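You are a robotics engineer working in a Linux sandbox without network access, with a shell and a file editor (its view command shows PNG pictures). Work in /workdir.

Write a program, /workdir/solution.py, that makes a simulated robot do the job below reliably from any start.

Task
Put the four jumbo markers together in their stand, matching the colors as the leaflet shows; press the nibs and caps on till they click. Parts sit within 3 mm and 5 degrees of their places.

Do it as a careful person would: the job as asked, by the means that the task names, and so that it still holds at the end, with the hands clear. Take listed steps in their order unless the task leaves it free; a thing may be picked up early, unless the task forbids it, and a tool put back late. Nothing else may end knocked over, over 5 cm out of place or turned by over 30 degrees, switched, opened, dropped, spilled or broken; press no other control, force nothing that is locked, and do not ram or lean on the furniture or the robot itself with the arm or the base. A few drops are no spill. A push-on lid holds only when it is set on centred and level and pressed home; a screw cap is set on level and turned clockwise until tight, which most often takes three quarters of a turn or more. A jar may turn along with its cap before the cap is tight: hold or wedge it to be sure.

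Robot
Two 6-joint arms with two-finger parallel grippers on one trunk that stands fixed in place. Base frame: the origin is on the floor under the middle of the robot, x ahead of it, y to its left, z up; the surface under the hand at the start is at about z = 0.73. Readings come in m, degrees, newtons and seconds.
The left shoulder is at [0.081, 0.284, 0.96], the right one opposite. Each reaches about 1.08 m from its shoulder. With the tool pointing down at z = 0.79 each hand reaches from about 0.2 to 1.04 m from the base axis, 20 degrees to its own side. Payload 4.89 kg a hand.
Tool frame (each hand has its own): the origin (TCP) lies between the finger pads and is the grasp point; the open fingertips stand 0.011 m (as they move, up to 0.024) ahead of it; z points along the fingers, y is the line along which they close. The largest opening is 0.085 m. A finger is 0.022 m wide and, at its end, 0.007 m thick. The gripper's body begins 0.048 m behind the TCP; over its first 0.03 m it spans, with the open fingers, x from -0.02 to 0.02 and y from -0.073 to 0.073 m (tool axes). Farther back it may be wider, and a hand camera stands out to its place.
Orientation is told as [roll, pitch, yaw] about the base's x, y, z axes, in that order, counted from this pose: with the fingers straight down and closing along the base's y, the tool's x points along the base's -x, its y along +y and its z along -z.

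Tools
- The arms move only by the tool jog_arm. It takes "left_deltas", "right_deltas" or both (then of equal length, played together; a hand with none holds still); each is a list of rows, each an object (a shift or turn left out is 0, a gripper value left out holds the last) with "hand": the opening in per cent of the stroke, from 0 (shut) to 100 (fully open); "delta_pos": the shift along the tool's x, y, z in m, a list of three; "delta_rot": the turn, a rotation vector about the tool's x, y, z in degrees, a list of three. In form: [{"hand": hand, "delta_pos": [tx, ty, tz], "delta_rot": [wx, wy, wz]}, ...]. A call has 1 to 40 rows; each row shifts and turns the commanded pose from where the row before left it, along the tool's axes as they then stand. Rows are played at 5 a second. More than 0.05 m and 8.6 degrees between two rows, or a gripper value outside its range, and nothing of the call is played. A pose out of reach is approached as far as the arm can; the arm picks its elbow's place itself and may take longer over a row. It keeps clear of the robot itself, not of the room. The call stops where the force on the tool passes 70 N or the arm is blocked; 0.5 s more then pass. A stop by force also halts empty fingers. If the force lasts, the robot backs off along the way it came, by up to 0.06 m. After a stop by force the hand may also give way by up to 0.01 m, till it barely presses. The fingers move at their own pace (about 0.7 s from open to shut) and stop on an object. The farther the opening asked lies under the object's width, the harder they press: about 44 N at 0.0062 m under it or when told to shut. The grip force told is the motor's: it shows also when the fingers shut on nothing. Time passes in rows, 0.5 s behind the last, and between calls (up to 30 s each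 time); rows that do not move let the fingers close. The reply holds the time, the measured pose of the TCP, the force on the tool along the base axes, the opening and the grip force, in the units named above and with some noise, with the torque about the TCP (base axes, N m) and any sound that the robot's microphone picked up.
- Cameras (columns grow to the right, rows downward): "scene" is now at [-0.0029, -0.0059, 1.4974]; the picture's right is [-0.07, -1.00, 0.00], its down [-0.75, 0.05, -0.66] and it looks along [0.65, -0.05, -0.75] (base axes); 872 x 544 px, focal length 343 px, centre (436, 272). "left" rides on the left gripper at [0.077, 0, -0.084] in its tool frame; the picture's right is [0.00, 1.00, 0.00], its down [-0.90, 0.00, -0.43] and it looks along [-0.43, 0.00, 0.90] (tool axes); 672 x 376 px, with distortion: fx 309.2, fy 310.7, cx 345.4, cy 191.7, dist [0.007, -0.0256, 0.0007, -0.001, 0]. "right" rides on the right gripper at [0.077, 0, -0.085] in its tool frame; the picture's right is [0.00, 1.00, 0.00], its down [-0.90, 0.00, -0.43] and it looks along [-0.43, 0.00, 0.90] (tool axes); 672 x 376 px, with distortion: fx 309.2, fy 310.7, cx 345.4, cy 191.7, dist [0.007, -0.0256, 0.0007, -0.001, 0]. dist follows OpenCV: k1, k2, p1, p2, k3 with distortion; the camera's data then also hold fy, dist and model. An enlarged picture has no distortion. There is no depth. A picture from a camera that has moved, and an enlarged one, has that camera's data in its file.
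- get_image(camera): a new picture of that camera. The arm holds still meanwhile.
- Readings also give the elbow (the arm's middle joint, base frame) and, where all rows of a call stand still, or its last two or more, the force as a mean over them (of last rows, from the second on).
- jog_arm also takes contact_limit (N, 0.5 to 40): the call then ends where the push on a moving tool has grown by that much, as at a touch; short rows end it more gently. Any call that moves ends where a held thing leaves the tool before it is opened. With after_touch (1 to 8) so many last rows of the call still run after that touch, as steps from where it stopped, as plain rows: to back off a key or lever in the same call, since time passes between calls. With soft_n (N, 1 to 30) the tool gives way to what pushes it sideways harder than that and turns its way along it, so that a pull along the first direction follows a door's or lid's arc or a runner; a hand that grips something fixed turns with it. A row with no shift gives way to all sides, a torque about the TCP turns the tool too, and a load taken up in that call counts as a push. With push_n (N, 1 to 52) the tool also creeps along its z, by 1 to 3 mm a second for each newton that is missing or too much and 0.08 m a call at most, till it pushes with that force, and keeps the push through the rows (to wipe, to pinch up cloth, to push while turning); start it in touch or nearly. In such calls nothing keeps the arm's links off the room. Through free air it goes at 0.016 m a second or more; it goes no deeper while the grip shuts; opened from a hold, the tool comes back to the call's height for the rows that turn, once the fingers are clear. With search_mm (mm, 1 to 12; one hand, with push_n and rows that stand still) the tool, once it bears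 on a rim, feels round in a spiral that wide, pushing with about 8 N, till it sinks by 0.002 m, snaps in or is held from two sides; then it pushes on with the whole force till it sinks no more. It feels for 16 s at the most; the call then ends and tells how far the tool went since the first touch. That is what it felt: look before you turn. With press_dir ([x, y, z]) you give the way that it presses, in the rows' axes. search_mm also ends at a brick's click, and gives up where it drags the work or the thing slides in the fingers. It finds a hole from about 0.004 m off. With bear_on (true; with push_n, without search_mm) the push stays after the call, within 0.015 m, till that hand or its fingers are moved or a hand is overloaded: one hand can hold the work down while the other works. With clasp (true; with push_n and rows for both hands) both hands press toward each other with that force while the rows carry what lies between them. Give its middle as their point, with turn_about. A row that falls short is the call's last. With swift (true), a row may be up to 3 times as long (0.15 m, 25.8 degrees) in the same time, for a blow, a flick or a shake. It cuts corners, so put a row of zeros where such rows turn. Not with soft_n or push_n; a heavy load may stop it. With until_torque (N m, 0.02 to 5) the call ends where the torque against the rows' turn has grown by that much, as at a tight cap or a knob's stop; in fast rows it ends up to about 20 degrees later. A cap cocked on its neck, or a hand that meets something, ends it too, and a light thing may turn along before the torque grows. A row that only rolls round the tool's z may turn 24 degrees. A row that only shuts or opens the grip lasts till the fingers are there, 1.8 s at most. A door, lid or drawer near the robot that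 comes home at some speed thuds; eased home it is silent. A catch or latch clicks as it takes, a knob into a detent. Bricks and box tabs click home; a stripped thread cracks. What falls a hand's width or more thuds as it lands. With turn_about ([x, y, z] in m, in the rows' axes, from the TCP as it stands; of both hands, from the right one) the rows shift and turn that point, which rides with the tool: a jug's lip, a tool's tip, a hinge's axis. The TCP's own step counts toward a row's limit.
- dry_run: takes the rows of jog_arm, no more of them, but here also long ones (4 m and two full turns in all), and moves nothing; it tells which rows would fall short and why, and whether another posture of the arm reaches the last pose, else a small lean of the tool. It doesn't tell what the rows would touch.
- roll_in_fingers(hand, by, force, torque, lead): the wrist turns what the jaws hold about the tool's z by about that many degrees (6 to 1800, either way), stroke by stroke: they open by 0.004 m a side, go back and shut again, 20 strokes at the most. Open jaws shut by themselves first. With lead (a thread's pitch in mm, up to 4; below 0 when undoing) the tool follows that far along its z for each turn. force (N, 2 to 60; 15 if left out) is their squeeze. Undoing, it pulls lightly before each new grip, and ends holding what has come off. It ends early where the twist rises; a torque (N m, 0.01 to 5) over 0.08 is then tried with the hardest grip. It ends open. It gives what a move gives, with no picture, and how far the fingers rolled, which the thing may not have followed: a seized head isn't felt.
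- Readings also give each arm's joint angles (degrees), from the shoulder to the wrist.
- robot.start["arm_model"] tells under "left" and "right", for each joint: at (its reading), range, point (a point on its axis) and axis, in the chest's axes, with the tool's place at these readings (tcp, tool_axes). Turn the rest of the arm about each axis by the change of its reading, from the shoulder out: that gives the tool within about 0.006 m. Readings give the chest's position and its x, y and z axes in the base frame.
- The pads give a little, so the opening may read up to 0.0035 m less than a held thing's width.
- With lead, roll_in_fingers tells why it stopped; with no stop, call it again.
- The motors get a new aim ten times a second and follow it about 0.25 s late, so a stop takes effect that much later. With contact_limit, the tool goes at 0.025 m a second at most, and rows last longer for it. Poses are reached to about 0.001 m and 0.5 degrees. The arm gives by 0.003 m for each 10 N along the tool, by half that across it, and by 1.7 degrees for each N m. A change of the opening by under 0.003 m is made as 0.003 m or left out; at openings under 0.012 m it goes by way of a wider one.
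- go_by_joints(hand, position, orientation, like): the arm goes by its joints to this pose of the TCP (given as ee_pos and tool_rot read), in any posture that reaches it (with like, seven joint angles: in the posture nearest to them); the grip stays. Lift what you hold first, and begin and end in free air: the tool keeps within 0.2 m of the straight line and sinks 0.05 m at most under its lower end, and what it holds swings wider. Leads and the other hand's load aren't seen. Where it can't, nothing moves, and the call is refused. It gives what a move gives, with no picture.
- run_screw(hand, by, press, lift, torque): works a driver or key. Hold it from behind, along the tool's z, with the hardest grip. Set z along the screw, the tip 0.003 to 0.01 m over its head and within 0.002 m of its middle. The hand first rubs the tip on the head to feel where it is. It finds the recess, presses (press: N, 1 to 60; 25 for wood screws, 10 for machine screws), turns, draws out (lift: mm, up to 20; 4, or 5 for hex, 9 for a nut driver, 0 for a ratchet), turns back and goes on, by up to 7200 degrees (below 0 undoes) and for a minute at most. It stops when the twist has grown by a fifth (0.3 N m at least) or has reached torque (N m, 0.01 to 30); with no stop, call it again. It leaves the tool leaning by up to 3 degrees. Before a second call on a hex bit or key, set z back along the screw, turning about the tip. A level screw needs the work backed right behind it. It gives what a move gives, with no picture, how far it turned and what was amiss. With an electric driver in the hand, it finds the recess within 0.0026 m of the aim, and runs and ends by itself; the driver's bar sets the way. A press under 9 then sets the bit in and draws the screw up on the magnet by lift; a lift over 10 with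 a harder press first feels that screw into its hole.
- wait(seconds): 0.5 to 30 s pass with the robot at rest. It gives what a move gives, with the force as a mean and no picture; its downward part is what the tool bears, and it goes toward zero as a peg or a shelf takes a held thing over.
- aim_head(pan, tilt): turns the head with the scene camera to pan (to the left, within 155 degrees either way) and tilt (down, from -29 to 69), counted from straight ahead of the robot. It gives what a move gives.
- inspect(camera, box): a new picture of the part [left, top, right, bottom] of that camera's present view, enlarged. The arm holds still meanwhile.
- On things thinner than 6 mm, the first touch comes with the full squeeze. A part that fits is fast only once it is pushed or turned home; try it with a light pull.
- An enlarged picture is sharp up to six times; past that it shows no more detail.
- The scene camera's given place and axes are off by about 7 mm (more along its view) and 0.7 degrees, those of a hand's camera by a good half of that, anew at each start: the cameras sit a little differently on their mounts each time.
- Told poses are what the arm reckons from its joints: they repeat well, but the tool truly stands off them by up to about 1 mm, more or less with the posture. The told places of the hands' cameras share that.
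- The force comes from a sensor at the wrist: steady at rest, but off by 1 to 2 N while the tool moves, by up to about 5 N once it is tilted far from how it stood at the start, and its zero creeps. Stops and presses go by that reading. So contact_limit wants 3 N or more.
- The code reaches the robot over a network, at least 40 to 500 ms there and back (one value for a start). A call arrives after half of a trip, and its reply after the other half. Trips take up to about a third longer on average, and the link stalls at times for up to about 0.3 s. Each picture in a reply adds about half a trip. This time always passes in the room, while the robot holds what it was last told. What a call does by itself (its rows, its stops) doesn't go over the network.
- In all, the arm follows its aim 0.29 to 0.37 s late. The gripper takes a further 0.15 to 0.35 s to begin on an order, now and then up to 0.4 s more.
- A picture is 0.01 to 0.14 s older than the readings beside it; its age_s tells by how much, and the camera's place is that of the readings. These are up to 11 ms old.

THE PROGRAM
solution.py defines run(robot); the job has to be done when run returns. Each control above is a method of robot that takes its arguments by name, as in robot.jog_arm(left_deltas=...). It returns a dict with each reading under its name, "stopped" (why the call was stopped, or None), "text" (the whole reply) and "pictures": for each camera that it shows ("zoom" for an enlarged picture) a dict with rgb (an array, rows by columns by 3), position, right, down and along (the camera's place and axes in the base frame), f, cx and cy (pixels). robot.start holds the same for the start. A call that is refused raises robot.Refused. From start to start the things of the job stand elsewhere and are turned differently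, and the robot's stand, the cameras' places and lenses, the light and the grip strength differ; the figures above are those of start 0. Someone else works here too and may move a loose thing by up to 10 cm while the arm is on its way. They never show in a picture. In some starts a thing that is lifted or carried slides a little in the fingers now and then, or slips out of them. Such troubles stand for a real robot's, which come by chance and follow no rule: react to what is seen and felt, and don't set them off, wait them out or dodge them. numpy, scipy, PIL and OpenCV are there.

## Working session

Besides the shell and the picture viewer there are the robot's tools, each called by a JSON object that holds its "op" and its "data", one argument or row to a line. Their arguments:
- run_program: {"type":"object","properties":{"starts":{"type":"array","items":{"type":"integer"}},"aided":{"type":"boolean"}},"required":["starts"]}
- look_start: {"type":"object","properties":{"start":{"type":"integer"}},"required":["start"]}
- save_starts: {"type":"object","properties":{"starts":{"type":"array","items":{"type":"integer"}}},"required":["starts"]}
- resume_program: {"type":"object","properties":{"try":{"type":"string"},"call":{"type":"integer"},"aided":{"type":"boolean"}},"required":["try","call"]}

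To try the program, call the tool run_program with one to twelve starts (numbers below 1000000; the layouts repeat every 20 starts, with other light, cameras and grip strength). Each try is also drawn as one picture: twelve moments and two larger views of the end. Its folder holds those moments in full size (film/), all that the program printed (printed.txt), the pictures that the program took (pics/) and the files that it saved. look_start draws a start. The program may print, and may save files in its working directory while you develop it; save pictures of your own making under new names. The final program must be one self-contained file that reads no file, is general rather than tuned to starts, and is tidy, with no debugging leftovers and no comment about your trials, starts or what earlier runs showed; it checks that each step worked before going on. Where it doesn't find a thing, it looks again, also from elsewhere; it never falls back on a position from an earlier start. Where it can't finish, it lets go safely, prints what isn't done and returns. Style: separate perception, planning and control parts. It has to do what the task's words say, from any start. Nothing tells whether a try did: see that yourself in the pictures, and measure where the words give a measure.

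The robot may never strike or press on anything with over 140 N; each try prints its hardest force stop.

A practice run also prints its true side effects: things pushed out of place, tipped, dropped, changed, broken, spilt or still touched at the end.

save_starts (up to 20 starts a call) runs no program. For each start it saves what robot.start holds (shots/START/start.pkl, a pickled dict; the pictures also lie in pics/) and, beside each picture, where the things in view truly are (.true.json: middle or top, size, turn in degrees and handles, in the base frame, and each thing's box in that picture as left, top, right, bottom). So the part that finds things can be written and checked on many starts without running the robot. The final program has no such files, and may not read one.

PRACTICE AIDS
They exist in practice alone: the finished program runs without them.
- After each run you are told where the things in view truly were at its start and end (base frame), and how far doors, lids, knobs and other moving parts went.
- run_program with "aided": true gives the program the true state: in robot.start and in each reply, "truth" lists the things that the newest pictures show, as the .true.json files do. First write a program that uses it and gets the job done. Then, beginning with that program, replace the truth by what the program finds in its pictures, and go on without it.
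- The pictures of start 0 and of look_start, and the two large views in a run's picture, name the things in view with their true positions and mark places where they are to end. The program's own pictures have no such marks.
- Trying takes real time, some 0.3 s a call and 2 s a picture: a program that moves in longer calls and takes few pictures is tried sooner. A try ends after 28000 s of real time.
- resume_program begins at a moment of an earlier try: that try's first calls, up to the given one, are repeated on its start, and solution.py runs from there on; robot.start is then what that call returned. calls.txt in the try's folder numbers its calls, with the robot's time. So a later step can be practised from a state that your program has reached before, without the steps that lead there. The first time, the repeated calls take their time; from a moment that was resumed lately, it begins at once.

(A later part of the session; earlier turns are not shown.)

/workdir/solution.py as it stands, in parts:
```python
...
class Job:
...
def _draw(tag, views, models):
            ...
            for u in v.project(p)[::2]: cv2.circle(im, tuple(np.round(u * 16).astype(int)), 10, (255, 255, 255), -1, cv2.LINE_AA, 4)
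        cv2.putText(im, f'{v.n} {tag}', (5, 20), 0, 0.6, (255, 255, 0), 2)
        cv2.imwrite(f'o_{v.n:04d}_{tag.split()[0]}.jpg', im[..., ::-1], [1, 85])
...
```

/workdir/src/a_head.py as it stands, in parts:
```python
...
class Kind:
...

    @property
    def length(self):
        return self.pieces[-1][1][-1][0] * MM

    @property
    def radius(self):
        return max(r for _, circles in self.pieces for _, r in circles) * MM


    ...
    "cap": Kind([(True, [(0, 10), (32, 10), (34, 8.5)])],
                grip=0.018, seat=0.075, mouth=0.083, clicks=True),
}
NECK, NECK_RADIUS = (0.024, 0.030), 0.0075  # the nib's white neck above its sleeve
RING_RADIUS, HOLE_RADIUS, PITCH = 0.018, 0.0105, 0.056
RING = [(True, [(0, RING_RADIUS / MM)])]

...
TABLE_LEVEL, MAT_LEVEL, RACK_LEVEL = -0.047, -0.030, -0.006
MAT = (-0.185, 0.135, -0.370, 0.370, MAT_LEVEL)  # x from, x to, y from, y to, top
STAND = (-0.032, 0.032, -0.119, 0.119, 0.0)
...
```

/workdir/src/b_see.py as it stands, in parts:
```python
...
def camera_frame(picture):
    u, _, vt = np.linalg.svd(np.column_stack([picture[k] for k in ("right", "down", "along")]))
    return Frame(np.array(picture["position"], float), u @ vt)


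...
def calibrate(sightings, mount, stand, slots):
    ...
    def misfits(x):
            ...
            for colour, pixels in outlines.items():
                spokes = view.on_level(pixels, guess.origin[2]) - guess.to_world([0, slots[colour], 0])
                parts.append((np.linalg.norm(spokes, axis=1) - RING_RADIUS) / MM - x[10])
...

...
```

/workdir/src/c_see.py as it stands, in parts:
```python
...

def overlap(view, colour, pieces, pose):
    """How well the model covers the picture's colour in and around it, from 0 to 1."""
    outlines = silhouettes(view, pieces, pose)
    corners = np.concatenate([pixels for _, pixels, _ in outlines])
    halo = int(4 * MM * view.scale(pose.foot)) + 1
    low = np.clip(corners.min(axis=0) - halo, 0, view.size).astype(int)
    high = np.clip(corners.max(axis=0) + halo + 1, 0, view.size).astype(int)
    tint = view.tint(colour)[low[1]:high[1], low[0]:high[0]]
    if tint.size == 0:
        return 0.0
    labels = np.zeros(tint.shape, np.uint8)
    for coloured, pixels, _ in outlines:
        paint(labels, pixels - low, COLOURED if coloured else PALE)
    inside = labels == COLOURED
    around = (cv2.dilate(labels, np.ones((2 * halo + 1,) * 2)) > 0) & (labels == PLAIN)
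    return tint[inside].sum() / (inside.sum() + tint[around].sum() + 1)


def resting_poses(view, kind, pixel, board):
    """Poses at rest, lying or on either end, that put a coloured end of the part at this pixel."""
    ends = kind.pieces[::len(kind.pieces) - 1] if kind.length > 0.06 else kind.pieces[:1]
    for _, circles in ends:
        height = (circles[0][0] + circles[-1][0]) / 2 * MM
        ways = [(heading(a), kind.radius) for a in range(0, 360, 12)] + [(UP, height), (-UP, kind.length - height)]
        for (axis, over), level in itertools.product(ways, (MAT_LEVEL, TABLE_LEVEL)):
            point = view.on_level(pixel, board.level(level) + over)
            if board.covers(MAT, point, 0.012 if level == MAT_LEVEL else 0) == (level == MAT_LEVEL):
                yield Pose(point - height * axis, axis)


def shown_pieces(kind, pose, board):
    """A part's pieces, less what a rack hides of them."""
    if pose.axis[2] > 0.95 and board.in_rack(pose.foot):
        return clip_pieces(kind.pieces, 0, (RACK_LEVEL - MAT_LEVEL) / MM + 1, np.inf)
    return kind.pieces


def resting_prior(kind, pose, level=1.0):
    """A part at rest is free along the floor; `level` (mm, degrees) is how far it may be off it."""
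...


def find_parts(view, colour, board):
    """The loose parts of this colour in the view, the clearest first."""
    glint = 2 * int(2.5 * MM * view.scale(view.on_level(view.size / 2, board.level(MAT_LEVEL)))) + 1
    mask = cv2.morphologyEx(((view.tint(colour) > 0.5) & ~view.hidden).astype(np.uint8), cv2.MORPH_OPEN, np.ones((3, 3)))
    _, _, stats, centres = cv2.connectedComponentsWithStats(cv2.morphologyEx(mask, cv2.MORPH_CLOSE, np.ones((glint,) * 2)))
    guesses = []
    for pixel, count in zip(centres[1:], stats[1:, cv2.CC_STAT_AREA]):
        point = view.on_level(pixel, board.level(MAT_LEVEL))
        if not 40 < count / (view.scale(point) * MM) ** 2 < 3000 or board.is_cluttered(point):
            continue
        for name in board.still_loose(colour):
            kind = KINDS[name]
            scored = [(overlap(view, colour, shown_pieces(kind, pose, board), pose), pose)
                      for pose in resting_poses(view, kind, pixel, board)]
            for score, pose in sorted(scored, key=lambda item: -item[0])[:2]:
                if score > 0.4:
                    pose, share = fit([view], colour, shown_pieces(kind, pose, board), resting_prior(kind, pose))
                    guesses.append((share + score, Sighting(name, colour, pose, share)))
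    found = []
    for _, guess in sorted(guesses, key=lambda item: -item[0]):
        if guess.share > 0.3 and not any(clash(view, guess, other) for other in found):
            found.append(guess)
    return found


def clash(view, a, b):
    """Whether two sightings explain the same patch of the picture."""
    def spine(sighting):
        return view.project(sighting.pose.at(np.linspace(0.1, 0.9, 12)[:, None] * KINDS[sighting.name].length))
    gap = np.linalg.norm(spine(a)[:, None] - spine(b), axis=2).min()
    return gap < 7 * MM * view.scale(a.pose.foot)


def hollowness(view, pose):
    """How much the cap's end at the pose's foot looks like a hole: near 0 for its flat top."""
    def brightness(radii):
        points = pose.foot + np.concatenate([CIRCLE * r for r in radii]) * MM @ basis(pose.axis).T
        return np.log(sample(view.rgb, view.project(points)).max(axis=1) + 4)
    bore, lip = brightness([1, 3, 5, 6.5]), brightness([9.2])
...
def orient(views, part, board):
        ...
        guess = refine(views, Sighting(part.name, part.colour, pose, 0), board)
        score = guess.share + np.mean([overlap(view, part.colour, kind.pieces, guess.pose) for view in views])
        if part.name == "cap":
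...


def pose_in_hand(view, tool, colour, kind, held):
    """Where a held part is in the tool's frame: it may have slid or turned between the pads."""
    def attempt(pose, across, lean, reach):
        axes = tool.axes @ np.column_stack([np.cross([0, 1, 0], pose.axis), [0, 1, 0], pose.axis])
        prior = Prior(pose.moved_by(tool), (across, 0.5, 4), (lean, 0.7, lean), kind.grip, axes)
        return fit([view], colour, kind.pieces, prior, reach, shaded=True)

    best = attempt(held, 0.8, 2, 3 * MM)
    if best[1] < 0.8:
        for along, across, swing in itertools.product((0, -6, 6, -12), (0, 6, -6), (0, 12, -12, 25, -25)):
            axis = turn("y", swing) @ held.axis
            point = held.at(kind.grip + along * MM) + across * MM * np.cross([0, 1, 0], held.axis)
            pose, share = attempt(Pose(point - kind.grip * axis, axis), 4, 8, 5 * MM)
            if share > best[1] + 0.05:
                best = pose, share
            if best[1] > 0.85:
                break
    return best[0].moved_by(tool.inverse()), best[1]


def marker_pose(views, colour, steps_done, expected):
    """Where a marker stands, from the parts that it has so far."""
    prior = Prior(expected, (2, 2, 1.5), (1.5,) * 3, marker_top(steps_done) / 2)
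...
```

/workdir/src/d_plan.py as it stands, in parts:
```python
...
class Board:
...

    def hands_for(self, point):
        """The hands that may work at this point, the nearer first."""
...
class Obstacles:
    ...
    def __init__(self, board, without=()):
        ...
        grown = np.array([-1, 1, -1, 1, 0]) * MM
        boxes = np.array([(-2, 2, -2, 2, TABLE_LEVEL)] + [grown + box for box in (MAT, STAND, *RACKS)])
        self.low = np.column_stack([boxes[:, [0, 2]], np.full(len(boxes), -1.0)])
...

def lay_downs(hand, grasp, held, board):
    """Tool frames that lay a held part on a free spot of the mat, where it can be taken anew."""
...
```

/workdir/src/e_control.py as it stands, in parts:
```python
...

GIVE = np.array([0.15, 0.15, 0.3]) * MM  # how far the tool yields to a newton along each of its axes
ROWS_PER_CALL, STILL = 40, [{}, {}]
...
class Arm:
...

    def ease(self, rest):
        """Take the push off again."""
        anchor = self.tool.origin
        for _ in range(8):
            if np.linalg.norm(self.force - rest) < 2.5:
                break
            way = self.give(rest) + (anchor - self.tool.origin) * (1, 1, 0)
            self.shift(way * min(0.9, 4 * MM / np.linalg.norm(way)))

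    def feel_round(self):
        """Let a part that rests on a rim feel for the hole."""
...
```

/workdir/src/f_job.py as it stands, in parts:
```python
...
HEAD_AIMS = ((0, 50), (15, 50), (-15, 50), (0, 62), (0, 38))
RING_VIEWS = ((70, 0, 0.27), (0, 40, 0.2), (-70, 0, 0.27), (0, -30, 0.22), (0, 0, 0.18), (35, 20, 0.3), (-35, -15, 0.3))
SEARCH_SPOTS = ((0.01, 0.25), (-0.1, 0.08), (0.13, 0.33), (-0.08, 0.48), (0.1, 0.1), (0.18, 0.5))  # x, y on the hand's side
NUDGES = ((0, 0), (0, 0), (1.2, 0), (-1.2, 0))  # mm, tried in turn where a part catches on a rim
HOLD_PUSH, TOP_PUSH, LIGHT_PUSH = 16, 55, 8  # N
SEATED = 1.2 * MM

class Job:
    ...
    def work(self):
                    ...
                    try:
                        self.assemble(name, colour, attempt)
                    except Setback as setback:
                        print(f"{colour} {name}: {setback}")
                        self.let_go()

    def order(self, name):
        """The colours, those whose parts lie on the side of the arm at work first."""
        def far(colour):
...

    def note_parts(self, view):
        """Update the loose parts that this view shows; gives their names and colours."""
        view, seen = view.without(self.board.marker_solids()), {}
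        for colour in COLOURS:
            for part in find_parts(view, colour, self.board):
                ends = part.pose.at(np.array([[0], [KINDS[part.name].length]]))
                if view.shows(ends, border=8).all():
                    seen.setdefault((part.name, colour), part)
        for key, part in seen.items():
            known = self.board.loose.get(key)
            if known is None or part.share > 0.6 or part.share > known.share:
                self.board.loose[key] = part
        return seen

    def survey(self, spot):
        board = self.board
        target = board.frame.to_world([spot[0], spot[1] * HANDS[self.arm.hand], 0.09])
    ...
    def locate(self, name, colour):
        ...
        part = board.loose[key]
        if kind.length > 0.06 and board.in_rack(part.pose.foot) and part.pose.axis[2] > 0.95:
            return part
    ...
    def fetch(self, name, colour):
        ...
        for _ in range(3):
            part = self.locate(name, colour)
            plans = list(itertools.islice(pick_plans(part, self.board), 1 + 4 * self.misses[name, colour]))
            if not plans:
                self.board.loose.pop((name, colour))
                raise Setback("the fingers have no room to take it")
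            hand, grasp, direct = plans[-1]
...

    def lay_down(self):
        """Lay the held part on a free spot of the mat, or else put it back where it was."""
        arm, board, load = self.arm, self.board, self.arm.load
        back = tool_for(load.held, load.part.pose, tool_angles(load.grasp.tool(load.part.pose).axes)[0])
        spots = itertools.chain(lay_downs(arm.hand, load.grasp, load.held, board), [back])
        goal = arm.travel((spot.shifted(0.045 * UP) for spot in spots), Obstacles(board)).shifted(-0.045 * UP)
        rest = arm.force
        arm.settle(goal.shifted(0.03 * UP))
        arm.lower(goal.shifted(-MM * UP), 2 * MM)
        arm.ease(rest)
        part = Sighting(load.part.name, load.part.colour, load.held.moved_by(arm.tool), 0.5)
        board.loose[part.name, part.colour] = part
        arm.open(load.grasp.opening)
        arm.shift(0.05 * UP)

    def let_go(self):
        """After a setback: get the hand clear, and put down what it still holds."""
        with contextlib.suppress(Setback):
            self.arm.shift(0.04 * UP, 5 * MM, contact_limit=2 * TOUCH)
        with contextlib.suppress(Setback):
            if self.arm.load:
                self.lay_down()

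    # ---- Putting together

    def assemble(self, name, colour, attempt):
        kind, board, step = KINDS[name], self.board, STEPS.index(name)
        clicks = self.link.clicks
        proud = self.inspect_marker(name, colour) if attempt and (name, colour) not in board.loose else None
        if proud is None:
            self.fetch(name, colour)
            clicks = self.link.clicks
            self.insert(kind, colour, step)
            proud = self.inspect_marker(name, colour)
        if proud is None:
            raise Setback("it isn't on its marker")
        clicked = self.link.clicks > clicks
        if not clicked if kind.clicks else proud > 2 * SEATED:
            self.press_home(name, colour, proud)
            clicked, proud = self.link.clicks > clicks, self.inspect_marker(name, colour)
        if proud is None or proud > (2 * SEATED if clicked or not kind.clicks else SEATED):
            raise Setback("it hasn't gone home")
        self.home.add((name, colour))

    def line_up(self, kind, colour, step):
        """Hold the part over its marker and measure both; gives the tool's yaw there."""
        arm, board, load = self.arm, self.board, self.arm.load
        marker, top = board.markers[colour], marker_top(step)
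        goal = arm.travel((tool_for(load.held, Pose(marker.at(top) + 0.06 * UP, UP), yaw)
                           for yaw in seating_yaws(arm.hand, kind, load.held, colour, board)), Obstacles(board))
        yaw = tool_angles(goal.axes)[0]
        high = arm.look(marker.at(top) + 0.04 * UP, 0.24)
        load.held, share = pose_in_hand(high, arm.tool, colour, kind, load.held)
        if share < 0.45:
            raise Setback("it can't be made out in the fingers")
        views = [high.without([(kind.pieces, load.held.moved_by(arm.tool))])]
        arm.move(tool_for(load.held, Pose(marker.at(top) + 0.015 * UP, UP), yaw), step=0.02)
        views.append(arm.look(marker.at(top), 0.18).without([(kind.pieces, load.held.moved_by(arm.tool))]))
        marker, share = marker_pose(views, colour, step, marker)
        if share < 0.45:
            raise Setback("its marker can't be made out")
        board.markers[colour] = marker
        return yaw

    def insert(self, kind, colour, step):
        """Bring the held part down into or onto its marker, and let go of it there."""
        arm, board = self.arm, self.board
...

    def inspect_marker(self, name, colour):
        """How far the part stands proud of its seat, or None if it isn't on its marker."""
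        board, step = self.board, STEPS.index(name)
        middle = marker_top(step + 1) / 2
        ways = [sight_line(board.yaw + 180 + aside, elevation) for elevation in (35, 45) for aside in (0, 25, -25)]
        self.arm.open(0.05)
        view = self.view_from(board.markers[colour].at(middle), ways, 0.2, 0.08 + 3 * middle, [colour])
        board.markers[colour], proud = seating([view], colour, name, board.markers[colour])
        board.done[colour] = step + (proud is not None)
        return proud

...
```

```bash
cd /workdir && f(){ awk -v a=$1 -v b=$2 '$1>=a && $1<=b' runs/012_start201/log.txt | cut -c1-150 | sed 's/\[\]//g; s/  */ /g'; }; f 1244 1345; echo ......; f 1539 1566; echo ......; f 1607 1668
```

```text
1248.3 #845 feed 0.0181 4.5 [ 3.2 -2. 3.3]
1249.8 #846 l [-17.8 84.4 94.2] [-0.9 46.3 0.8] F [ 3.2 -2. 3.1] w 19.6 
1253.1 #847 l [-18. 84.2 76.9] [-0.9 46.3 0.8] F [ 3. -2.2 3.5] w 19.6 ['contac'] 
1254.8 #848 l [-18.1 84.2 75.6] [-0.9 46.3 0.8] F [ 2.9 -2.1 4.2] w 19.6 
1254.8 #848 feed 0.0035 16 [ 3.2 -2. 3.3]
1256.2 #849 l [-18.1 84.2 75.6] [-0.9 46.3 0.8] F [ 3. -2. 4.3] w 19.6 
1257.7 #850 l [-18.4 84.1 75.4] [-0.9 46.3 0.8] F [ 2.7 -1.6 4.6] w 19.6 ['contac'] stopped in row 4 (left hand): touch by as much 
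1259.2 #851 l [-18.4 84.1 75.4] [-0.9 46.3 0.8] F [ 3. -1.9 4.5] w 19.6 
1260.6 #852 l [-18.7 83.7 75.3] [-0.9 46.3 0.8] F [ 3. -2.1 4.8] w 19.6 ['contac'] stopped in row 4 (left hand): touch by as much 
1262.0 #853 l [-18.6 83.7 75.4] [-0.9 46.3 0.8] F [ 3. -2.1 4.6] w 19.6 
1263.5 #854 l [-18.9 83.6 75.3] [-0.9 46.3 0.8] F [ 3.1 -1.8 4.8] w 19.6 ['contac'] stopped in row 4 (left hand): touch by as much 
1265.0 #855 l [-18.9 83.6 75.3] [-0.9 46.3 0.8] F [ 3.2 -2. 4.7] w 19.6 
1266.5 #856 l [-19.1 83.5 75.3] [-0.9 46.3 0.8] F [ 2.9 -1.7 4.9] w 19.6 ['contac'] stopped in row 4 (left hand): touch by as much 
1268.0 #857 l [-19.1 83.5 75.3] [-0.9 46.3 0.8] F [ 3.1 -1.9 4.5] w 19.6 
1269.4 #858 l [-19.5 83.5 75.2] [-0.9 46.3 0.8] F [ 3.1 -1.8 4.9] w 19.6 ['contac'] stopped in row 4 (left hand): touch by as much 
1270.9 #859 l [-19.5 83.5 75.2] [-0.9 46.3 0.8] F [ 3.4 -1.9 4.8] w 19.6 
1272.3 #860 l [-19.7 83.4 75.2] [-0.9 46.3 0.8] F [ 3.2 -1.5 4.9] w 19.6 ['contac'] stopped in row 4 (left hand): touch by as much 
1273.8 #861 l [-19.6 83.4 75.2] [-0.9 46.3 0.8] F [ 3.2 -1.4 4.7] w 19.6 
1275.2 #862 l [-19.8 83.3 75.2] [-0.9 46.3 0.8] F [ 2.9 -1.7 5.4] w 19.6 ['contac'] stopped in row 4 (left hand): touch by as much 
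1276.8 #863 l [-20. 83.2 74.9] [-0.8 46.5 0.7] F [ 2.8 -1.6 8.2] w 19.6 
1278.5 #864 l [-20. 83.1 75. ] [-0.8 46.6 0.7] F [ 3.2 -1.7 10.4] w 19.6 
1280.0 #865 l [-19.2 83.4 74.8] [-0.7 46.7 0.6] F [ 2.4 -1.8 12.6] w 19.6 
1281.5 #866 l [-19.3 83.1 74.6] [-0.6 46.9 0.5] F [ 2.6 -1.8 16. ] w 19.6 
1283.0 #867 l [-19.9 83.8 74.6] [-0.5 47.1 0.4] F [ 2.7 -1.8 17.8] w 19.6 
1284.5 #868 l [-19.8 83.3 74.5] [-0.5 47.1 0.4] F [ 2.7 -1.6 18.1] w 19.6 
1286.0 #869 l [-19.6 83.6 74.4] [-0.5 47.2 0.3] F [ 2.8 -2.1 19.8] w 19.6 
1286.0 #869 ease [ 3.2 -2. 3.3]
1287.4 #870 l [-21.2 83.4 74.5] [-0.6 46.9 0.5] F [ 2.9 -1.6 13.8] w 19.6 
1289.0 #871 l [-19.8 83.8 74.8] [-0.7 46.6 0.6] F [ 2.4 -2.3 10.8] w 19.6 
1290.5 #872 l [-21. 84.1 75.1] [-0.8 46.5 0.7] F [ 2.9 -2.3 6.8] w 19.6 
1292.0 #873 l [-19.7 83.3 75.3] [-0.9 46.4 0.7] F [ 2.7 -1.9 6.3] w 19.6 
1293.4 #874 l [-19.8 83.3 75.6] [-0.9 46.3 0.8] F [ 2.8 -2. 4.2] w 19.6 
1300.9 #880 seating 880 [ 0.2 84. -0.1] lean [ 1.4 -0.5] proud 0.47 true (1.0, 0)
1300.9 #880 top press
1314.7 #888 feed 0.0075 55 [0.5 0. 0.7]
1316.2 #889 l [ 2.5 83.1 103.6] [ 0.2 0.1 -0.1] F [0.6 0.3 1.2] w 14.4 
1317.5 #890 l [ 2.7 82.8 103.5] [ 0.2 0.1 -0.1] F [0.3 0.5 2. ] w 14.4 ['contac'] stopped in row 3 (left hand): touch by as much 
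1319.0 #891 l [ 2.7 82.8 103.5] [ 0.2 0.1 -0.1] F [0.6 0.3 1.3] w 14.4 
1320.4 #892 l [ 2.5 82.8 103.5] [ 0.2 0.1 -0.1] F [0.8 0.1 2. ] w 14.4 ['contac'] stopped in row 4 (left hand): touch by as much 
1321.9 #893 l [ 2.6 82.7 103.5] [ 0.2 0.1 -0.1] F [0.7 0.2 1.4] w 14.4 
1323.3 #894 l [ 2.9 83.1 103.5] [ 0.2 0.1 -0.1] F [0.5 0.1 2.1] w 14.4 ['contac'] stopped in row 4 (left hand): touch by as much 
1324.8 #895 l [ 2. 83.3 103.6] [ 0.2 0.1 -0.1] F [0.8 0.3 0.8] w 14.4 
1326.2 #896 l [ 2.3 83. 103.5] [ 0.2 0.1 -0.1] F [1. 0.3 2.2] w 14.4 ['contac'] stopped in row 3 (left hand): touch by as much 
1327.7 #897 l [ 2.3 83. 103.5] [ 0.2 0.1 -0.1] F [1. 0.3 1.8] w 14.4 
1329.1 #898 l [ 2.4 82.8 103.5] [ 0.2 0.1 -0.1] F [0.5 0.4 2.2] w 14.4 ['contac'] stopped in row 3 (left hand): touch by as much 
1330.6 #899 l [ 2.5 82.8 103.5] [ 0.1 0.1 -0.1] F [0.7 0.2 1.5] w 14.4 
1332.0 #900 l [ 2.8 83. 103.5] [ 0.2 0.1 -0.1] F [0.7 0. 2.3] w 14.4 ['contac'] stopped in row 4 (left hand): touch by as much 
1333.5 #901 l [ 2.8 83. 103.5] [ 0.2 0.1 -0.1] F [0.8 0.1 1.6] w 14.4 
1334.8 #902 l [ 2.9 82.8 103.5] [ 0.1 0.1 -0.1] F [0.7 0.4 1.6] w 14.4 ['contac'] stopped in row 3 (left hand): touch by as much 
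1336.3 #903 l [ 3. 82.8 103.5] [ 0.2 0.1 -0.1] F [0.8 0.3 1.2] w 14.4 
1337.7 #904 l [ 2.4 82.8 103.5] [ 0.2 0.1 -0.1] F [0.5 0.2 1.9] w 14.4 ['contac'] stopped in row 3 (left hand): touch by as much 
1339.2 #905 l [ 2.5 82.7 103.5] [ 0.2 0.1 -0.1] F [0.5 0.2 1.3] w 14.4 
1340.7 #906 l [ 2.8 82.9 103.5] [ 0.2 0.1 -0.1] F [0.5 0.1 1.8] w 14.4 ['contac'] stopped in row 4 (left hand): touch by as much 
1342.1 #907 l [ 2.8 82.9 103.5] [ 0.2 0.1 -0.1] F [0.6 0.1 1.2] w 14.4 
1343.5 #908 l [ 2.9 82.7 103.5] [ 0.1 0.1 -0.1] F [0.5 0.1 1.4] w 14.4 ['contac'] stopped in row 3 (left hand): touch by as much 
1345.0 #909 l [ 2. 82.9 103.6] [ 0.2 0.1 -0.1] F [0.8 0. 1. ] w 14.4 
......
1543.3 #1034 feed 0.026 4.5 [0.4 0.9 0.2]
1544.8 #1035 r [-17. 83.8 131.9] [ 0.2 44.7 -0.3] F [0.4 0.6 0.4] w 19.6 
1548.7 #1036 r [-17.2 83.4 106.4] [ 0.2 44.8 -0.3] F [0.3 1.1 2.1] w 19.6 ['contac'] 
1550.2 #1037 r [-17.4 83.7 106.1] [ 0.1 45.1 -0.1] F [0.2 1.1 5. ] w 19.6 
1550.2 #1037 feed 0.0053 16 [0.4 0.9 0.2]
1551.6 #1038 r [-17.7 83.1 106. ] [ 0.1 45.2 -0.1] F [0.2 1.2 7.3] w 19.6 
1553.1 #1039 r [-17.4 84.2 105.7] [ 0.1 45.4 -0.1] F [ 0. 0.8 10. ] w 19.6 
1554.7 #1040 r [-17.8 83.8 105.6] [ 0. 45.5 0. ] F [ 0. 0.7 12. ] w 19.6 
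1556.2 #1041 r [-17.6 83.4 104.5] [ 0. 45.6 0. ] F [-0.2 0.9 14.1] w 19.6 ['heard: snap']
1556.2 #1041 ease [0.4 0.9 0.2]
1557.7 #1042 r [-18. 83.3 104.8] [ 0.1 45.3 -0.1] F [0.3 0.9 7.7] w 19.6 
1559.1 #1043 r [-18. 83.6 105. ] [ 0.1 45.2 -0.2] F [0.1 0.6 5.7] w 19.6 
1560.7 #1044 r [-17.7 83.1 105.2] [ 0.1 45.1 -0.1] F [0.2 1.1 3.5] w 19.6 
1562.2 #1045 r [-17.7 83.2 105.4] [ 0.2 44.9 -0.2] F [0. 1.1 1.2] w 19.6 
......
1611.5 #1076 feed 0.0254 4.5 [0.4 1.1 0.3]
1613.0 #1077 r [-17.8 -27.9 126.1] [ 0.9 55.3 -0.9] F [0.7 1.1 0.4] w 20.0 
1616.9 #1078 r [-17.7 -27.8 101.5] [ 0.9 55.3 -0.9] F [0.5 1.1 0.3] w 20.0 ['contac'] 
1618.5 #1079 r [-17.9 -27.8 100.6] [ 0.8 55.5 -0.9] F [0.3 1.2 3.3] w 20.0 
1618.5 #1079 feed 0.0049 16 [0.4 1.1 0.3]
1619.9 #1080 r [-18.2 -28.4 100.5] [ 0.7 55.6 -0.8] F [0.2 1.3 4.5] w 20.0 
1621.4 #1081 r [-17.1 -27.7 100.2] [ 0.7 55.9 -0.8] F [-0.2 0.9 9. ] w 20.0 
1622.9 #1082 r [-18.4 -28. 100.1] [ 0.7 56.1 -0.7] F [ 0.6 1. 12. ] w 20.0 
1624.4 #1083 r [-18.3 -27.6 99.9] [ 0.6 56.2 -0.7] F [ 0.1 0.8 14.5] w 20.0 
1625.9 #1084 r [-17.7 -27.5 99.8] [ 0.6 56.4 -0.7] F [ 0. 0.6 16.6] w 20.0 
1625.9 #1084 ease [0.4 1.1 0.3]
1627.4 #1085 r [-19. -27.9 100.2] [ 0.7 56. -0.7] F [ 0.7 1.1 10.4] w 20.0 
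1628.9 #1086 r [-18.2 -27.6 100.4] [ 0.8 55.7 -0.8] F [0.4 1. 5.1] w 20.0 
1630.4 #1087 r [-18.2 -27.6 100.4] [ 0.8 55.7 -0.8] F [0.4 0.8 5.1] w 20.0 
1631.9 #1088 r [-17.5 -27.9 100.7] [ 0.8 55.5 -0.9] F [0.4 1.1 3. ] w 20.0 
1633.4 #1089 r [-17.9 -27.7 100.8] [ 0.9 55.3 -0.9] F [0.6 0.9 1.1] w 20.0 
1640.4 #1095 seating 1095 [ 0.2 -28. -0.3] lean [ 2. -0.1] proud 2.72 true (3.0, 0)
1640.4 #1095 top press
1652.7 #1102 feed 0.0097 55 [-0.7 0.1 1.4]
1654.2 #1103 r [ 4. -28.6 138.4] [-0.4 -0. 0. ] F [-0.5 0. 1. ] w 0.0 
1655.8 #1104 r [ 4.3 -28.6 135.8] [-0.4 -0. 0. ] F [-0.9 0.2 2.3] w 0.0 ['contac'] stopped in row 4 (right hand): touch by as muc 
1657.3 #1105 r [ 3.5 -28.5 135.8] [-0.4 -0. 0. ] F [-1. 0.1 1.1] w 0.0 
1658.6 #1106 r [ 3.9 -28.4 135.7] [-0.4 -0. 0. ] F [-0.9 0.2 2.2] w 0.0 ['contac'] stopped in row 3 (right hand): touch by as muc 
1660.1 #1107 r [ 4. -28.4 135.7] [-0.4 -0. 0. ] F [-1. 0.3 1.9] w 0.0 
1661.5 #1108 r [ 4.1 -28.4 135.7] [-0.4 -0. 0. ] F [-1.1 -0.3 2.7] w 0.0 ['contac'] stopped in row 3 (right hand): touch by as muc 
1663.0 #1109 r [ 4.2 -28.4 135.8] [-0.4 -0. 0. ] F [-0.8 -0.1 2. ] w 0.0 
1664.4 #1110 r [ 4.4 -28.2 135.7] [-0.4 -0. 0. ] F [-1. 0.1 2.4] w 0.0 ['contac'] stopped in row 4 (right hand): touch by as muc 
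1665.9 #1111 r [ 3.6 -28. 136.1] [-0.4 -0. 0. ] F [-0.4 0.1 1.2] w 0.0 
1667.3 #1112 r [ 3.9 -28.3 135.9] [-0.4 -0. 0. ] F [-0.8 -0.2 2.2] w 0.0 ['contac'] stopped in row 3 (right hand): touch by as muc 
```

```bash
cd /workdir && ls -l --time-style=full-iso runs/012_start201/{solution.py,film.png,log.txt} runs/011_start112/film.png | cut -c30-; cat > dev/ed.py <<'EOF'
import re
def sub(path, old, new, count=1):
    path='/workdir/src/'+path; s=open(path).read(); assert old in s, (path, old); open(path,'w').write(s.replace(old,new,count))
def swap(path, name, new):
    """replace a top-level function/class or a method (4 spaces) by name"""
    path='/workdir/src/'+path; s=open(path).read()
    m=re.search(r'^( *)(?:def|class) '+name+r'\b', s, flags=re.M); assert m, name
    ind=m.group(1); rest=s[m.end():]
    e=re.search(r'\n+(?=^ {0,%d}\S)'%len(ind), rest, flags=re.M)
    end=m.end()+(e.start() if e else len(rest.rstrip('\n')))
    open(path,'w').write(s[:m.start()]+new.strip('\n')+s[end:])
EOF
python - <<'EOF'
import sys; sys.path.insert(0,'/workdir/dev')
from ed import *
a,b,c,d,e,f='a_head.py','b_see.py','c_see.py','d_plan.py','e_control.py','f_job.py'
sub(a,"grip=0.018, seat=0.075","grip=0.018, seat=0.077")
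sub(a,"""RING_RADIUS, HOLE_RADIUS, PITCH = 0.018, 0.0105, 0.056
RING = [(True, [(0, RING_RADIUS / MM)])]""","""RING_RADIUS, RING_HEIGHT, HOLE_RADIUS, PITCH = 0.018, 0.0006, 0.0105, 0.056
RING = [(True, [(RING_HEIGHT / MM, RING_RADIUS / MM)])]""")
sub(a,"MAT = (","TABLE = (-2.0, 2.0, -2.0, 2.0, TABLE_LEVEL)  # x from, x to, y from, y to, top\nMAT = (")
sub(a,"0.370, MAT_LEVEL)  # x from, x to, y from, y to, top","0.370, MAT_LEVEL)")
sub(b,"spokes = view.on_level(pixels, guess.origin[2]) - guess.to_world([0, slots[colour], 0])","middle = guess.to_world([0, slots[colour], RING_HEIGHT])\n                spokes = view.on_level(pixels, middle[2]) - middle")
swap(c,'overlap','''
def overlap(view, colour, pieces, pose):
    """How well the model matches the colour in and around it: from 0 to 1, and as an area explained."""
    outlines = silhouettes(view, pieces, pose)
    corners = np.concatenate([pixels for _, pixels, _ in outlines])
    scale = view.scale(pose.foot)
    halo = int(4 * MM * scale) + 1
    low = np.clip(corners.min(axis=0) - halo, 0, view.size).astype(int)
    high = np.clip(corners.max(axis=0) + halo + 1, 0, view.size).astype(int)
    window = np.s_[low[1]:high[1], low[0]:high[0]]
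    tint, shown = view.tint(colour)[window], ~view.hidden[window]
    if tint.size == 0:
        return 0.0, 0.0
    labels = np.zeros(tint.shape, np.uint8)
    for coloured, pixels, _ in outlines:
        paint(labels, pixels - low, COLOURED if coloured else PALE)
    inside = (labels == COLOURED) & shown
    around = (cv2.dilate(labels, np.ones((2 * halo + 1,) * 2)) > 0) & shown & ~inside
    right, wrong = tint[inside].sum(), (1 - tint[inside]).sum() + tint[around].sum()
    return right / (right + wrong + 1), (right - wrong / 2) / scale ** 2
''')
swap(c,'resting_poses','''
def resting_poses(view, kind, pixel, board):
    """Poses at rest (in a rack, lying, or on either end) that put a coloured end of the part at this pixel."""
    if kind.racked:
        head = view.on_level(pixel, board.level(MAT_LEVEL) + kind.length - 0.006)
        holes = board.frame.to_world([(RACK_X, y, MAT_LEVEL) for y in ROW])
        if np.linalg.norm((holes - head)[:, :2], axis=1).min() < 0.015:
            yield Pose(min(holes, key=lambda hole: np.linalg.norm(hole - head)), UP)
    for _, circles in (kind.pieces[0], kind.pieces[-1]) if kind.racked else kind.pieces[:1]:
        height = (circles[0][0] + circles[-1][0]) / 2 * MM
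        ways = [(heading(a), kind.radius) for a in range(0, 360, 12)] + [(UP, height), (-UP, kind.length - height)]
        for (axis, over), level in itertools.product(ways, (STAND[4], RACK_LEVEL, MAT_LEVEL, TABLE_LEVEL)):
            pose = Pose(view.on_level(pixel, board.level(level) + over) - height * axis, axis)
            if level in (board.floor(pose.at(kind.length / 2), margin) for margin in (-6 * MM, 6 * MM)):
                yield pose
''')
swap(c,'shown_pieces','''
def shown_pieces(kind, pose, board):
    """A part's pieces, less what a rack hides of them."""
    if board.in_rack(pose):
        return clip_pieces(kind.pieces, 0, (RACK_LEVEL - MAT_LEVEL) / MM + 0.5, np.inf, cut_is_seen=False)
    return kind.pieces
''')
sub(c,", np.inf, cut_is_seen=False)",", np.inf)")
swap(c,'resting_prior','''
def resting_prior(kind, pose, level=0.7):
    """A part at rest is free along the floor; `level` (mm, degrees) is how far it may be off it."""
    lean = (level,) * 3 if abs(pose.axis[2]) > 0.95 else (15, 15, level)
    return Prior(pose, (6, 6, level), lean, kind.grip)
''')
swap(c,'find_parts','''
def find_parts(view, colour, board):
    """The loose parts of this colour in the view, the clearest first."""
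    guesses = []
    for pixel, name in itertools.product(colour_patches(view, colour, board), board.still_loose(colour)):
        kind = KINDS[name]
        scored = [(overlap(view, colour, shown_pieces(kind, pose, board), pose)[0] + board.in_rack(pose) / 4, pose)
                  for pose in resting_poses(view, kind, pixel, board)]
        for score, pose in sorted(scored, key=lambda item: -item[0])[:2]:
            if score > 0.35:
                guess = refine([view], Sighting(name, colour, pose, 0), board)
                match, area = overlap(view, colour, shown_pieces(kind, pose, board), guess.pose)
                if match > 0.4 and guess.share > 0.35:
                    guesses.append((area * (1 + guess.share + board.in_rack(pose)), guess))
    found = []
    for _, guess in sorted(guesses, key=lambda item: -item[0]):
        if not any(guess.name == other.name or clash(view, guess, other) for other in found):
            found.append(guess)
    return found


def colour_patches(view, colour, board):
    """The middle pixels of the patches of a colour that may belong to a part."""
    glint = 2 * int(2.5 * MM * view.scale(view.on_level(view.size / 2, board.level(MAT_LEVEL)))) + 1
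    mask = cv2.morphologyEx(((view.tint(colour) > 0.5) & ~view.hidden).astype(np.uint8), cv2.MORPH_OPEN, np.ones((3, 3)))
    _, _, stats, middles = cv2.connectedComponentsWithStats(cv2.morphologyEx(mask, cv2.MORPH_CLOSE, np.ones((glint,) * 2)))
    for pixel, count in zip(middles[1:], stats[1:, cv2.CC_STAT_AREA]):
        point = view.on_level(pixel, board.level(MAT_LEVEL))
        if 40 < count / (view.scale(point) * MM) ** 2 < 3000 and not board.is_cluttered(point):
            yield pixel


def in_full_view(view, part):
    spine = part.pose.at(np.linspace(0, KINDS[part.name].length, 5)[:, None])
    if not view.shows(spine, border=KINDS[part.name].radius * view.scale(spine[2])).all():
        return False
    return not view.hidden[tuple(view.project(spine).astype(int).T[::-1])].any()
''')
sub(c,"np.mean([overlap(view, part.colour, kind.pieces, guess.pose) for view in views])","np.mean([overlap(view, part.colour, kind.pieces, guess.pose)[0] for view in views])")
swap(c,'pose_in_hand','''
def pose_in_hand(view, tool, colour, kind, held):
    """Where a held part is in the tool's frame: it may have slid or turned between the pads."""
    def edge_count(pose):
        return len(colour_edges(view, kind.pieces, pose)[0]) + 1

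    def attempt(pose, across, lean, reach):
        axes = tool.axes @ np.column_stack([np.cross([0, 1, 0], pose.axis), [0, 1, 0], pose.axis])
        prior = Prior(pose.moved_by(tool), (across, 0.5, 4), (lean, 0.7, lean), kind.grip, axes)
        pose, share = fit([view], colour, kind.pieces, prior, reach, shaded=True)
        return pose, share * min(1, 1.2 * edge_count(pose) / edge_count(held.moved_by(tool)))

    best = attempt(held, 0.8, 2, 3 * MM)
    for swing, across, along in itertools.product((0, 12, -12, 25, -25), (0, 6, -6), (0, -6, 6, -12)):
        if best[1] > 0.8:
            break
        axis = turn("y", swing) @ held.axis
        point = held.at(kind.grip + along * MM) + across * MM * np.cross([0, 1, 0], held.axis)
        other = attempt(Pose(point - kind.grip * axis, axis), 4, 8, 5 * MM)
        best = other if other[1] > best[1] + 0.1 else best
    return best[0].moved_by(tool.inverse()), best[1]
''')
sub(a,'''    @property
    def radius(self):''','''    @property
    def racked(self):
        return not self.clicks

    @property
    def radius(self):''')
swap(d,'floor','''
    def floor(self, point, margin):
        """The level of what lies under this point, with everything grown by the margin."""
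        x, y, _ = self.frame.to_local(point)
        return next(box[4] for box in (STAND, *RACKS, MAT, TABLE)
                    if max(box[0] - x, x - box[1], box[2] - y, y - box[3]) < margin)
''')
s=open('/workdir/src/'+d).read()
s=re.sub(r'    def covers\(self.*?\n\n','',s,flags=re.S,count=1); open('/workdir/src/'+d,'w').write(s)
swap(d,'in_rack','''
    def in_rack(self, pose):
        sunk = pose.foot[2] < self.level(RACK_LEVEL) - 0.01
        return pose.axis[2] > 0.95 and sunk and self.floor(pose.foot, 0) == RACK_LEVEL
''')
sub(d,"[(-2, 2, -2, 2, TABLE_LEVEL)] +","[TABLE] +")
sub(d,'''    def hands_for(self''','''    def forget_around(self, point):
        self.loose = {key: part for key, part in self.loose.items() if np.linalg.norm(part.pose.foot - point) > 0.1}

    def hands_for(self''')
sub(e,'''GIVE = np.array([0.15, 0.15, 0.3]) * MM  # how far the tool yields to a newton along each of its axes''','''GIVE_DOWN, GIVE_ASIDE = 0.35 * MM, 0.15 * MM  # how far the tool yields to a newton''')
s=open('/workdir/src/'+e).read()
s=re.sub(r'    def give\(self.*?\n\n','',s,flags=re.S,count=1); open('/workdir/src/'+e,'w').write(s)
swap(e,'feed','''
    def relief(self, anchor, rest):
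        """The sideways step that keeps the tool over the anchor and yields to what pushes it aside."""
        return 0.5 * (anchor - self.tool.origin + GIVE_ASIDE * (self.force - rest)) * (1, 1, 0)

    def feed(self, depth, most, rest):
        """Go down by `depth`, but only until something clicks or the push has grown to `most`; gives that push."""
        clicks, anchor, free = self.link.clicks, self.tool.origin, (self.force - rest)[2] < 2
        bottom = anchor[2] - depth
        for _ in range(25):
            push, left = (self.force - rest)[2], self.tool.origin[2] - bottom
            if push > most or left < 0.4 * MM or self.link.clicks > clicks:
                break
            if free and left > 3 * MM:
                self.shift(self.relief(self.tool.origin, rest) - left * UP, 2 * MM, contact_limit=TOUCH)
                anchor, free = self.tool.origin, False
            else:
                step = np.clip((most - push) * GIVE_DOWN, MM, 2.5 * MM)
                self.shift(self.relief(anchor, rest) - step * UP)
                free = (self.force - rest)[2] < 2 and self.tool.origin[2] - bottom < left - step / 2
        return push
''')
swap(e,'ease','''
    def ease(self, rest):
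        """Take the push off again."""
        anchor = self.tool.origin
        for _ in range(8):
            push = (self.force - rest)[2]
            if push < 2.5:
                break
            self.shift(self.relief(anchor, rest) + min(push * GIVE_DOWN, 4 * MM) * UP)
''')
sub(f,"(0, 40, 0.2)","(0, 30, 0.24)")
sub(f,"((0.01, 0.25),","((-0.01, 0.25),")
swap(f,'note_parts','''
    def note_parts(self, view):
        """Update the loose parts from this view, and give those that it shows by name and colour."""
        board = self.board
        cut_off = [(KINDS[part.name].pieces, part.pose) for part in board.loose.values() if not in_full_view(view, part)]
        clear = view.without(board.marker_solids() + cut_off)
        seen = {(part.name, colour): part for colour in COLOURS for part in find_parts(clear, colour, board)
                if in_full_view(view, part)}
        for key, part in list(seen.items()):
            if key in board.loose and part.share < min(0.7, board.loose[key].share):
                continue
            board.loose = {other: known for other, known in board.loose.items()
                           if known.colour != part.colour or other in seen or not clash(view, known, part)}
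            board.loose[key] = part
        return seen
''')
sub(f,"if kind.length > 0.06 and board.in_rack(part.pose.foot) and part.pose.axis[2] > 0.95:","if board.in_rack(part.pose):")
sub(f,'''            part = self.locate(name, colour)
            plans = list(itertools.islice(pick_plans(part, self.board), 1 + 4 * self.misses[name, colour]))
            if not plans:
                self.board.loose.pop((name, colour))
                raise''','''            part = self.locate(name, colour)
            plans = list(itertools.islice(pick_plans(part, self.board), 1 + 4 * self.misses[name, colour]))
            if not plans:
                raise''')
sub(f,'''                        print(f"{colour} {name}: {setback}")
                        self.let_go()
''','''                        print(f"{colour} {name}: {setback}")
                        self.let_go()
                        if (name, colour) in self.board.loose:
                            self.board.forget_around(self.board.loose[name, colour].pose.foot)
''')
swap(f,'lay_down','''
    def lay_down(self):
        """Lay the held part on a free spot of the mat, or else put it back where it was."""
        arm, board, load = self.arm, self.board, self.arm.load
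        back = tool_for(load.held, load.part.pose, tool_angles(load.grasp.tool(load.part.pose).axes)[0])
        spots = itertools.chain(lay_downs(arm.hand, load.grasp, load.held, board), [back])
        above = arm.travel((spot.shifted(0.045 * UP) for spot in spots), Obstacles(board))
        arm.settle(above.shifted(-0.012 * UP))
        self.set_down(0.034)

    def set_down(self, depth):
        """Lower the held part until it rests, by `depth` at the most, and let go of it."""
        arm, load, rest = self.arm, self.arm.load, self.arm.force
        arm.feed(depth, TOUCH, rest)
        arm.ease(rest)
        part = Sighting(load.part.name, load.part.colour, load.held.moved_by(arm.tool), 0.5)
        self.board.loose[part.name, part.colour] = part
        arm.open(load.grasp.opening)
        arm.shift(0.05 * UP)
''')
swap(f,'let_go','''
    def let_go(self):
        """After a setback: get the hand clear, and put down what it still holds."""
        arm = self.arm
        with contextlib.suppress(Setback):
            arm.shift(0.04 * UP, 5 * MM, contact_limit=2 * TOUCH)
        for put_down in (self.lay_down, lambda: self.set_down(arm.tool.origin[2] - self.board.level(TABLE_LEVEL))):
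            with contextlib.suppress(Setback):
                if arm.load:
                    put_down()
''')
swap(f,'assemble','''
    def assemble(self, name, colour, attempt):
        """Get one part into its place, and check that it is there."""
        kind, clicks = KINDS[name], self.link.clicks
        proud = self.inspect_marker(name, colour) if attempt else None
        if proud is None:
            self.fetch(name, colour)
            clicks = self.link.clicks
            self.insert(kind, colour, STEPS.index(name))
            proud = self.inspect_marker(name, colour)
        if proud is None:
            raise Setback("it isn't on its marker")
        if self.link.clicks == clicks if kind.clicks else proud > SEATED:
            self.press_home(name, colour, proud)
            proud = self.inspect_marker(name, colour)
        if proud is None or proud > SEATED:
            raise Setback("it hasn't gone home")
        if kind.clicks and self.link.clicks == clicks and (attempt == 0 or proud > SEATED / 3):
            raise Setback("it hasn't clicked")
        self.home.add((name, colour))
''')
sub(f,"SEATED = 1.2 * MM","SEATED = 2 * MM")
swap(f,'line_up','''
    def line_up(self, kind, colour, step):
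        """Hold the part over its marker and measure both; gives the tool's yaw there."""
        arm, board, load = self.arm, self.board, self.arm.load
        marker, top = board.markers[colour], board.markers[colour].at(marker_top(step))
        aside = 0.025 if abs(load.held.axis[0]) < 0.4 else 0.0  # lets the camera see past an upright hand's load
        goal = arm.travel((tool_for(load.held, Pose(top + 0.055 * UP + aside * heading(yaw), UP), yaw)
                           for yaw in seating_yaws(arm.hand, kind, load.held, colour, board)), Obstacles(board))
        yaw = tool_angles(goal.axes)[0]
        high = arm.look(top + 0.05 * UP + aside / 2 * heading(yaw), 0.26)
        load.held, share = pose_in_hand(high.without([(marker_pieces(step), marker)]), arm.tool, colour, kind, load.held)
        if share < 0.45:
            raise Setback("it can't be made out in the fingers")
        views = [high.without([(kind.pieces, load.held.moved_by(arm.tool))])]
        arm.move(tool_for(load.held, Pose(top + 0.015 * UP + aside * heading(yaw), UP), yaw), step=0.02)
        views.append(arm.look(top, 0.18).without([(kind.pieces, load.held.moved_by(arm.tool))]))
        marker, share = marker_pose(views, colour, step, marker)
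        if share < 0.45:
            raise Setback("its marker can't be made out")
        board.markers[colour] = marker
        return yaw
''')
swap(f,'inspect_marker','''
    def inspect_marker(self, name, colour):
        """How far the part stands proud of its seat, or None if it isn't on its marker."""
        board, step = self.board, STEPS.index(name)
        top, views = marker_top(step + 1), []
        self.arm.open(0.05)
        for side in (1, -1):
            ways = [sight_line(board.yaw + 180 + side * aside, elevation) for elevation in (38, 48) for aside in (32, 20, 8)]
            views.append(self.view_from(board.markers[colour].at(top / 2), ways, 0.2, 0.08 + 1.5 * top, [colour]))
        board.markers[colour], proud = seating(views, colour, name, board.markers[colour])
        board.done[colour] = step + (proud is not None)
        return proud
''')
EOF
cat > dev/load.py <<'EOF'
import sys,json,glob,types,pickle,numpy as np,cv2,time
from PIL import Image
src=''.join(open(f).read() for f in sorted(glob.glob('/workdir/src/*.py')))
open('/tmp/sol.py','w').write(src); sys.path.insert(0,'/tmp'); sys.dont_write_bytecode=True
import sol
from sol import *
def pic(png,meta=None):
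    d=dict(meta or json.load(open(png[:-4]+'.json')))
    for k in ('position','right','down','along'): d[k]=np.array(d[k],float)
    d['rgb']=np.array(Image.open(png).convert('RGB')); return d
class Try:
    def __init__(s,d):
        s.d=d; s.p=pickle.load(open(d+'/dbg.pkl','rb')); o,a,sl=s.p['board']
        p=pic(sorted(glob.glob(d+'/pics/*_scene.png'))[-1]); v=View(p,camera_frame(p)); st,_=stand_from_rings(find_rings(v,0.777))
        s.heights=clutter_heights(v,st); s.board=Board(Frame(o,a),sl,s.heights)
    def tool(s,n): return Frame(*s.p['views'][n]['tool'])
    def view(s,n):
        m=s.p['views'][n]; v=View(pic(f'{s.d}/pics/{n:03d}_zoom.png'),Frame(*m['camera'])); v.n=n
        return v.without(hulls=s.tool(n).to_world(finger_points(min(m['width'],STROKE))))
def show(v,models,tag=''):
    im=((np.clip(v.rgb,0,255)/255)**0.7*255).astype(np.uint8).copy()
    im[cv2.morphologyEx(v.hidden.astype(np.uint8),cv2.MORPH_GRADIENT,np.ones((2,2)))>0]=(255,128,0)
    for pieces,pose in models:
        for u in v.project(colour_edges(v,pieces,pose)[0])[::2]: cv2.circle(im,tuple(np.round(u*16).astype(int)),10,(255,255,255),-1,cv2.LINE_AA,4)
    cv2.putText(im,f'{v.n} {tag}',(5,20),0,0.6,(255,255,0),2); return im
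def montage(ims,cols,sc=0.7,out='/tmp/m.png'):
    ims=[cv2.resize(i,None,fx=sc,fy=sc,interpolation=cv2.INTER_AREA) for i in ims]
    h=max(i.shape[0] for i in ims); w=max(i.shape[1] for i in ims)
    M=np.zeros((h*((len(ims)+cols-1)//cols),w*cols,3),np.uint8)
    for k,i in enumerate(ims): M[k//cols*h:k//cols*h+i.shape[0],k%cols*w:k%cols*w+i.shape[1]]=i
    Image.fromarray(M).save(out)
np.set_printoptions(precision=1,suppress=True,linewidth=170)
EOF
cat > dev/t9.py <<'EOF'
from load import *
T=Try('runs/012_start201'); B=T.board; B.place(B.frame.shifted(-0.0006*UP))
for n in (21,39,47,57,63,71,81,85,89,93,162,166,190):
    v=T.view(n); t0=time.time(); c=v.without(B.marker_solids())
    ps=[p for col in COLOURS for p in find_parts(c,col,B) if in_full_view(v,p)]
    print(n,'%.1fs'%(time.time()-t0),'; '.join(f"{p.colour[0]}{p.name[:2]} {p.share:.2f} {np.round(B.frame.to_local(p.pose.at(KINDS[p.name].length/2))*1000).astype(int)}" for p in ps))
EOF
python dev/t9.py
```

```text
808 1970-01-01 00:00:00.000000000 +0000 runs/011_start112/film.png
609 1970-01-01 00:00:00.000000000 +0000 runs/012_start201/film.png
115 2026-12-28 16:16:54.118323839 +0000 runs/012_start201/log.txt
874 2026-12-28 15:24:33.535456170 +0000 runs/012_start201/solution.pyTraceback (most recent call last):
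  File "/workdir/dev/t9.py", line 4, in <module>
    v=T.view(n); t0=time.time(); c=v.without(B.marker_solids())
  File "/workdir/dev/load.py", line 18, in view
    m=s.p['views'][n]; v=View(pic(f'{s.d}/pics/{n:03d}_zoom.png'),Frame(*m['camera'])); v.n=n
                              ~~~^^^^^^^^^^^^^^^^^^^^^^^^^^^^^^^^
  File "/workdir/dev/load.py", line 8, in pic
    d=dict(meta or json.load(open(png[:-4]+'.json')))
                             ~~~~^^^^^^^^^^^^^^^^^^
FileNotFoundError: [Errno 2] No such file or directory: 'runs/012_start201/pics/021_zoom.json'
```

```bash
cd /workdir && ls runs/012_start201/pics | head -20; ls runs/012_start201/pics | wc -l; ls runs/012_start201/pics | tail -4; du -sh runs/012_start201; df -h /workdir | tail -1; head -24 runs/012_start201/calls.txt | tr '\n' ';'
```

```text
000_left.json
000_left.png
000_right.json
000_right.png
000_scene.json
000_scene.png
004_scene.json
004_scene.png
010_zoom.json
010_zoom.png
013_zoom.json
013_zoom.png
017_zoom.json
017_zoom.png
020_zoom.json
020_zoom.png
025_zoom.json
025_zoom.png
031_zoom.json
031_zoom.png
376
902_zoom.json
902_zoom.png
941_zoom.json
941_zoom.png
78M	runs/012_start201
/dev/vda        252G  1.9G   80G   3% /
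1 3.0 s jog_arm;2 5.7 s jog_arm;3 5.9 s get_image;4 6.5 s dry_run;5 8.6 s jog_arm;6 8.8 s dry_run;7 12.7 s jog_arm;8 12.9 s inspect;9 13.3 s dry_run;10 16.8 s jog_arm;11 17.0 s inspect;12 17.4 s dry_run;13 20.9 s jog_arm;14 21.2 s inspect;15 21.6 s dry_run;16 24.9 s jog_arm;17 25.1 s inspect;18 26.4 s jog_arm;19 26.7 s dry_run;20 29.6 s jog_arm;21 29.8 s inspect;22 31.1 s dry_run;23 33.6 s jog_arm;24 33.8 s dry_run;
```

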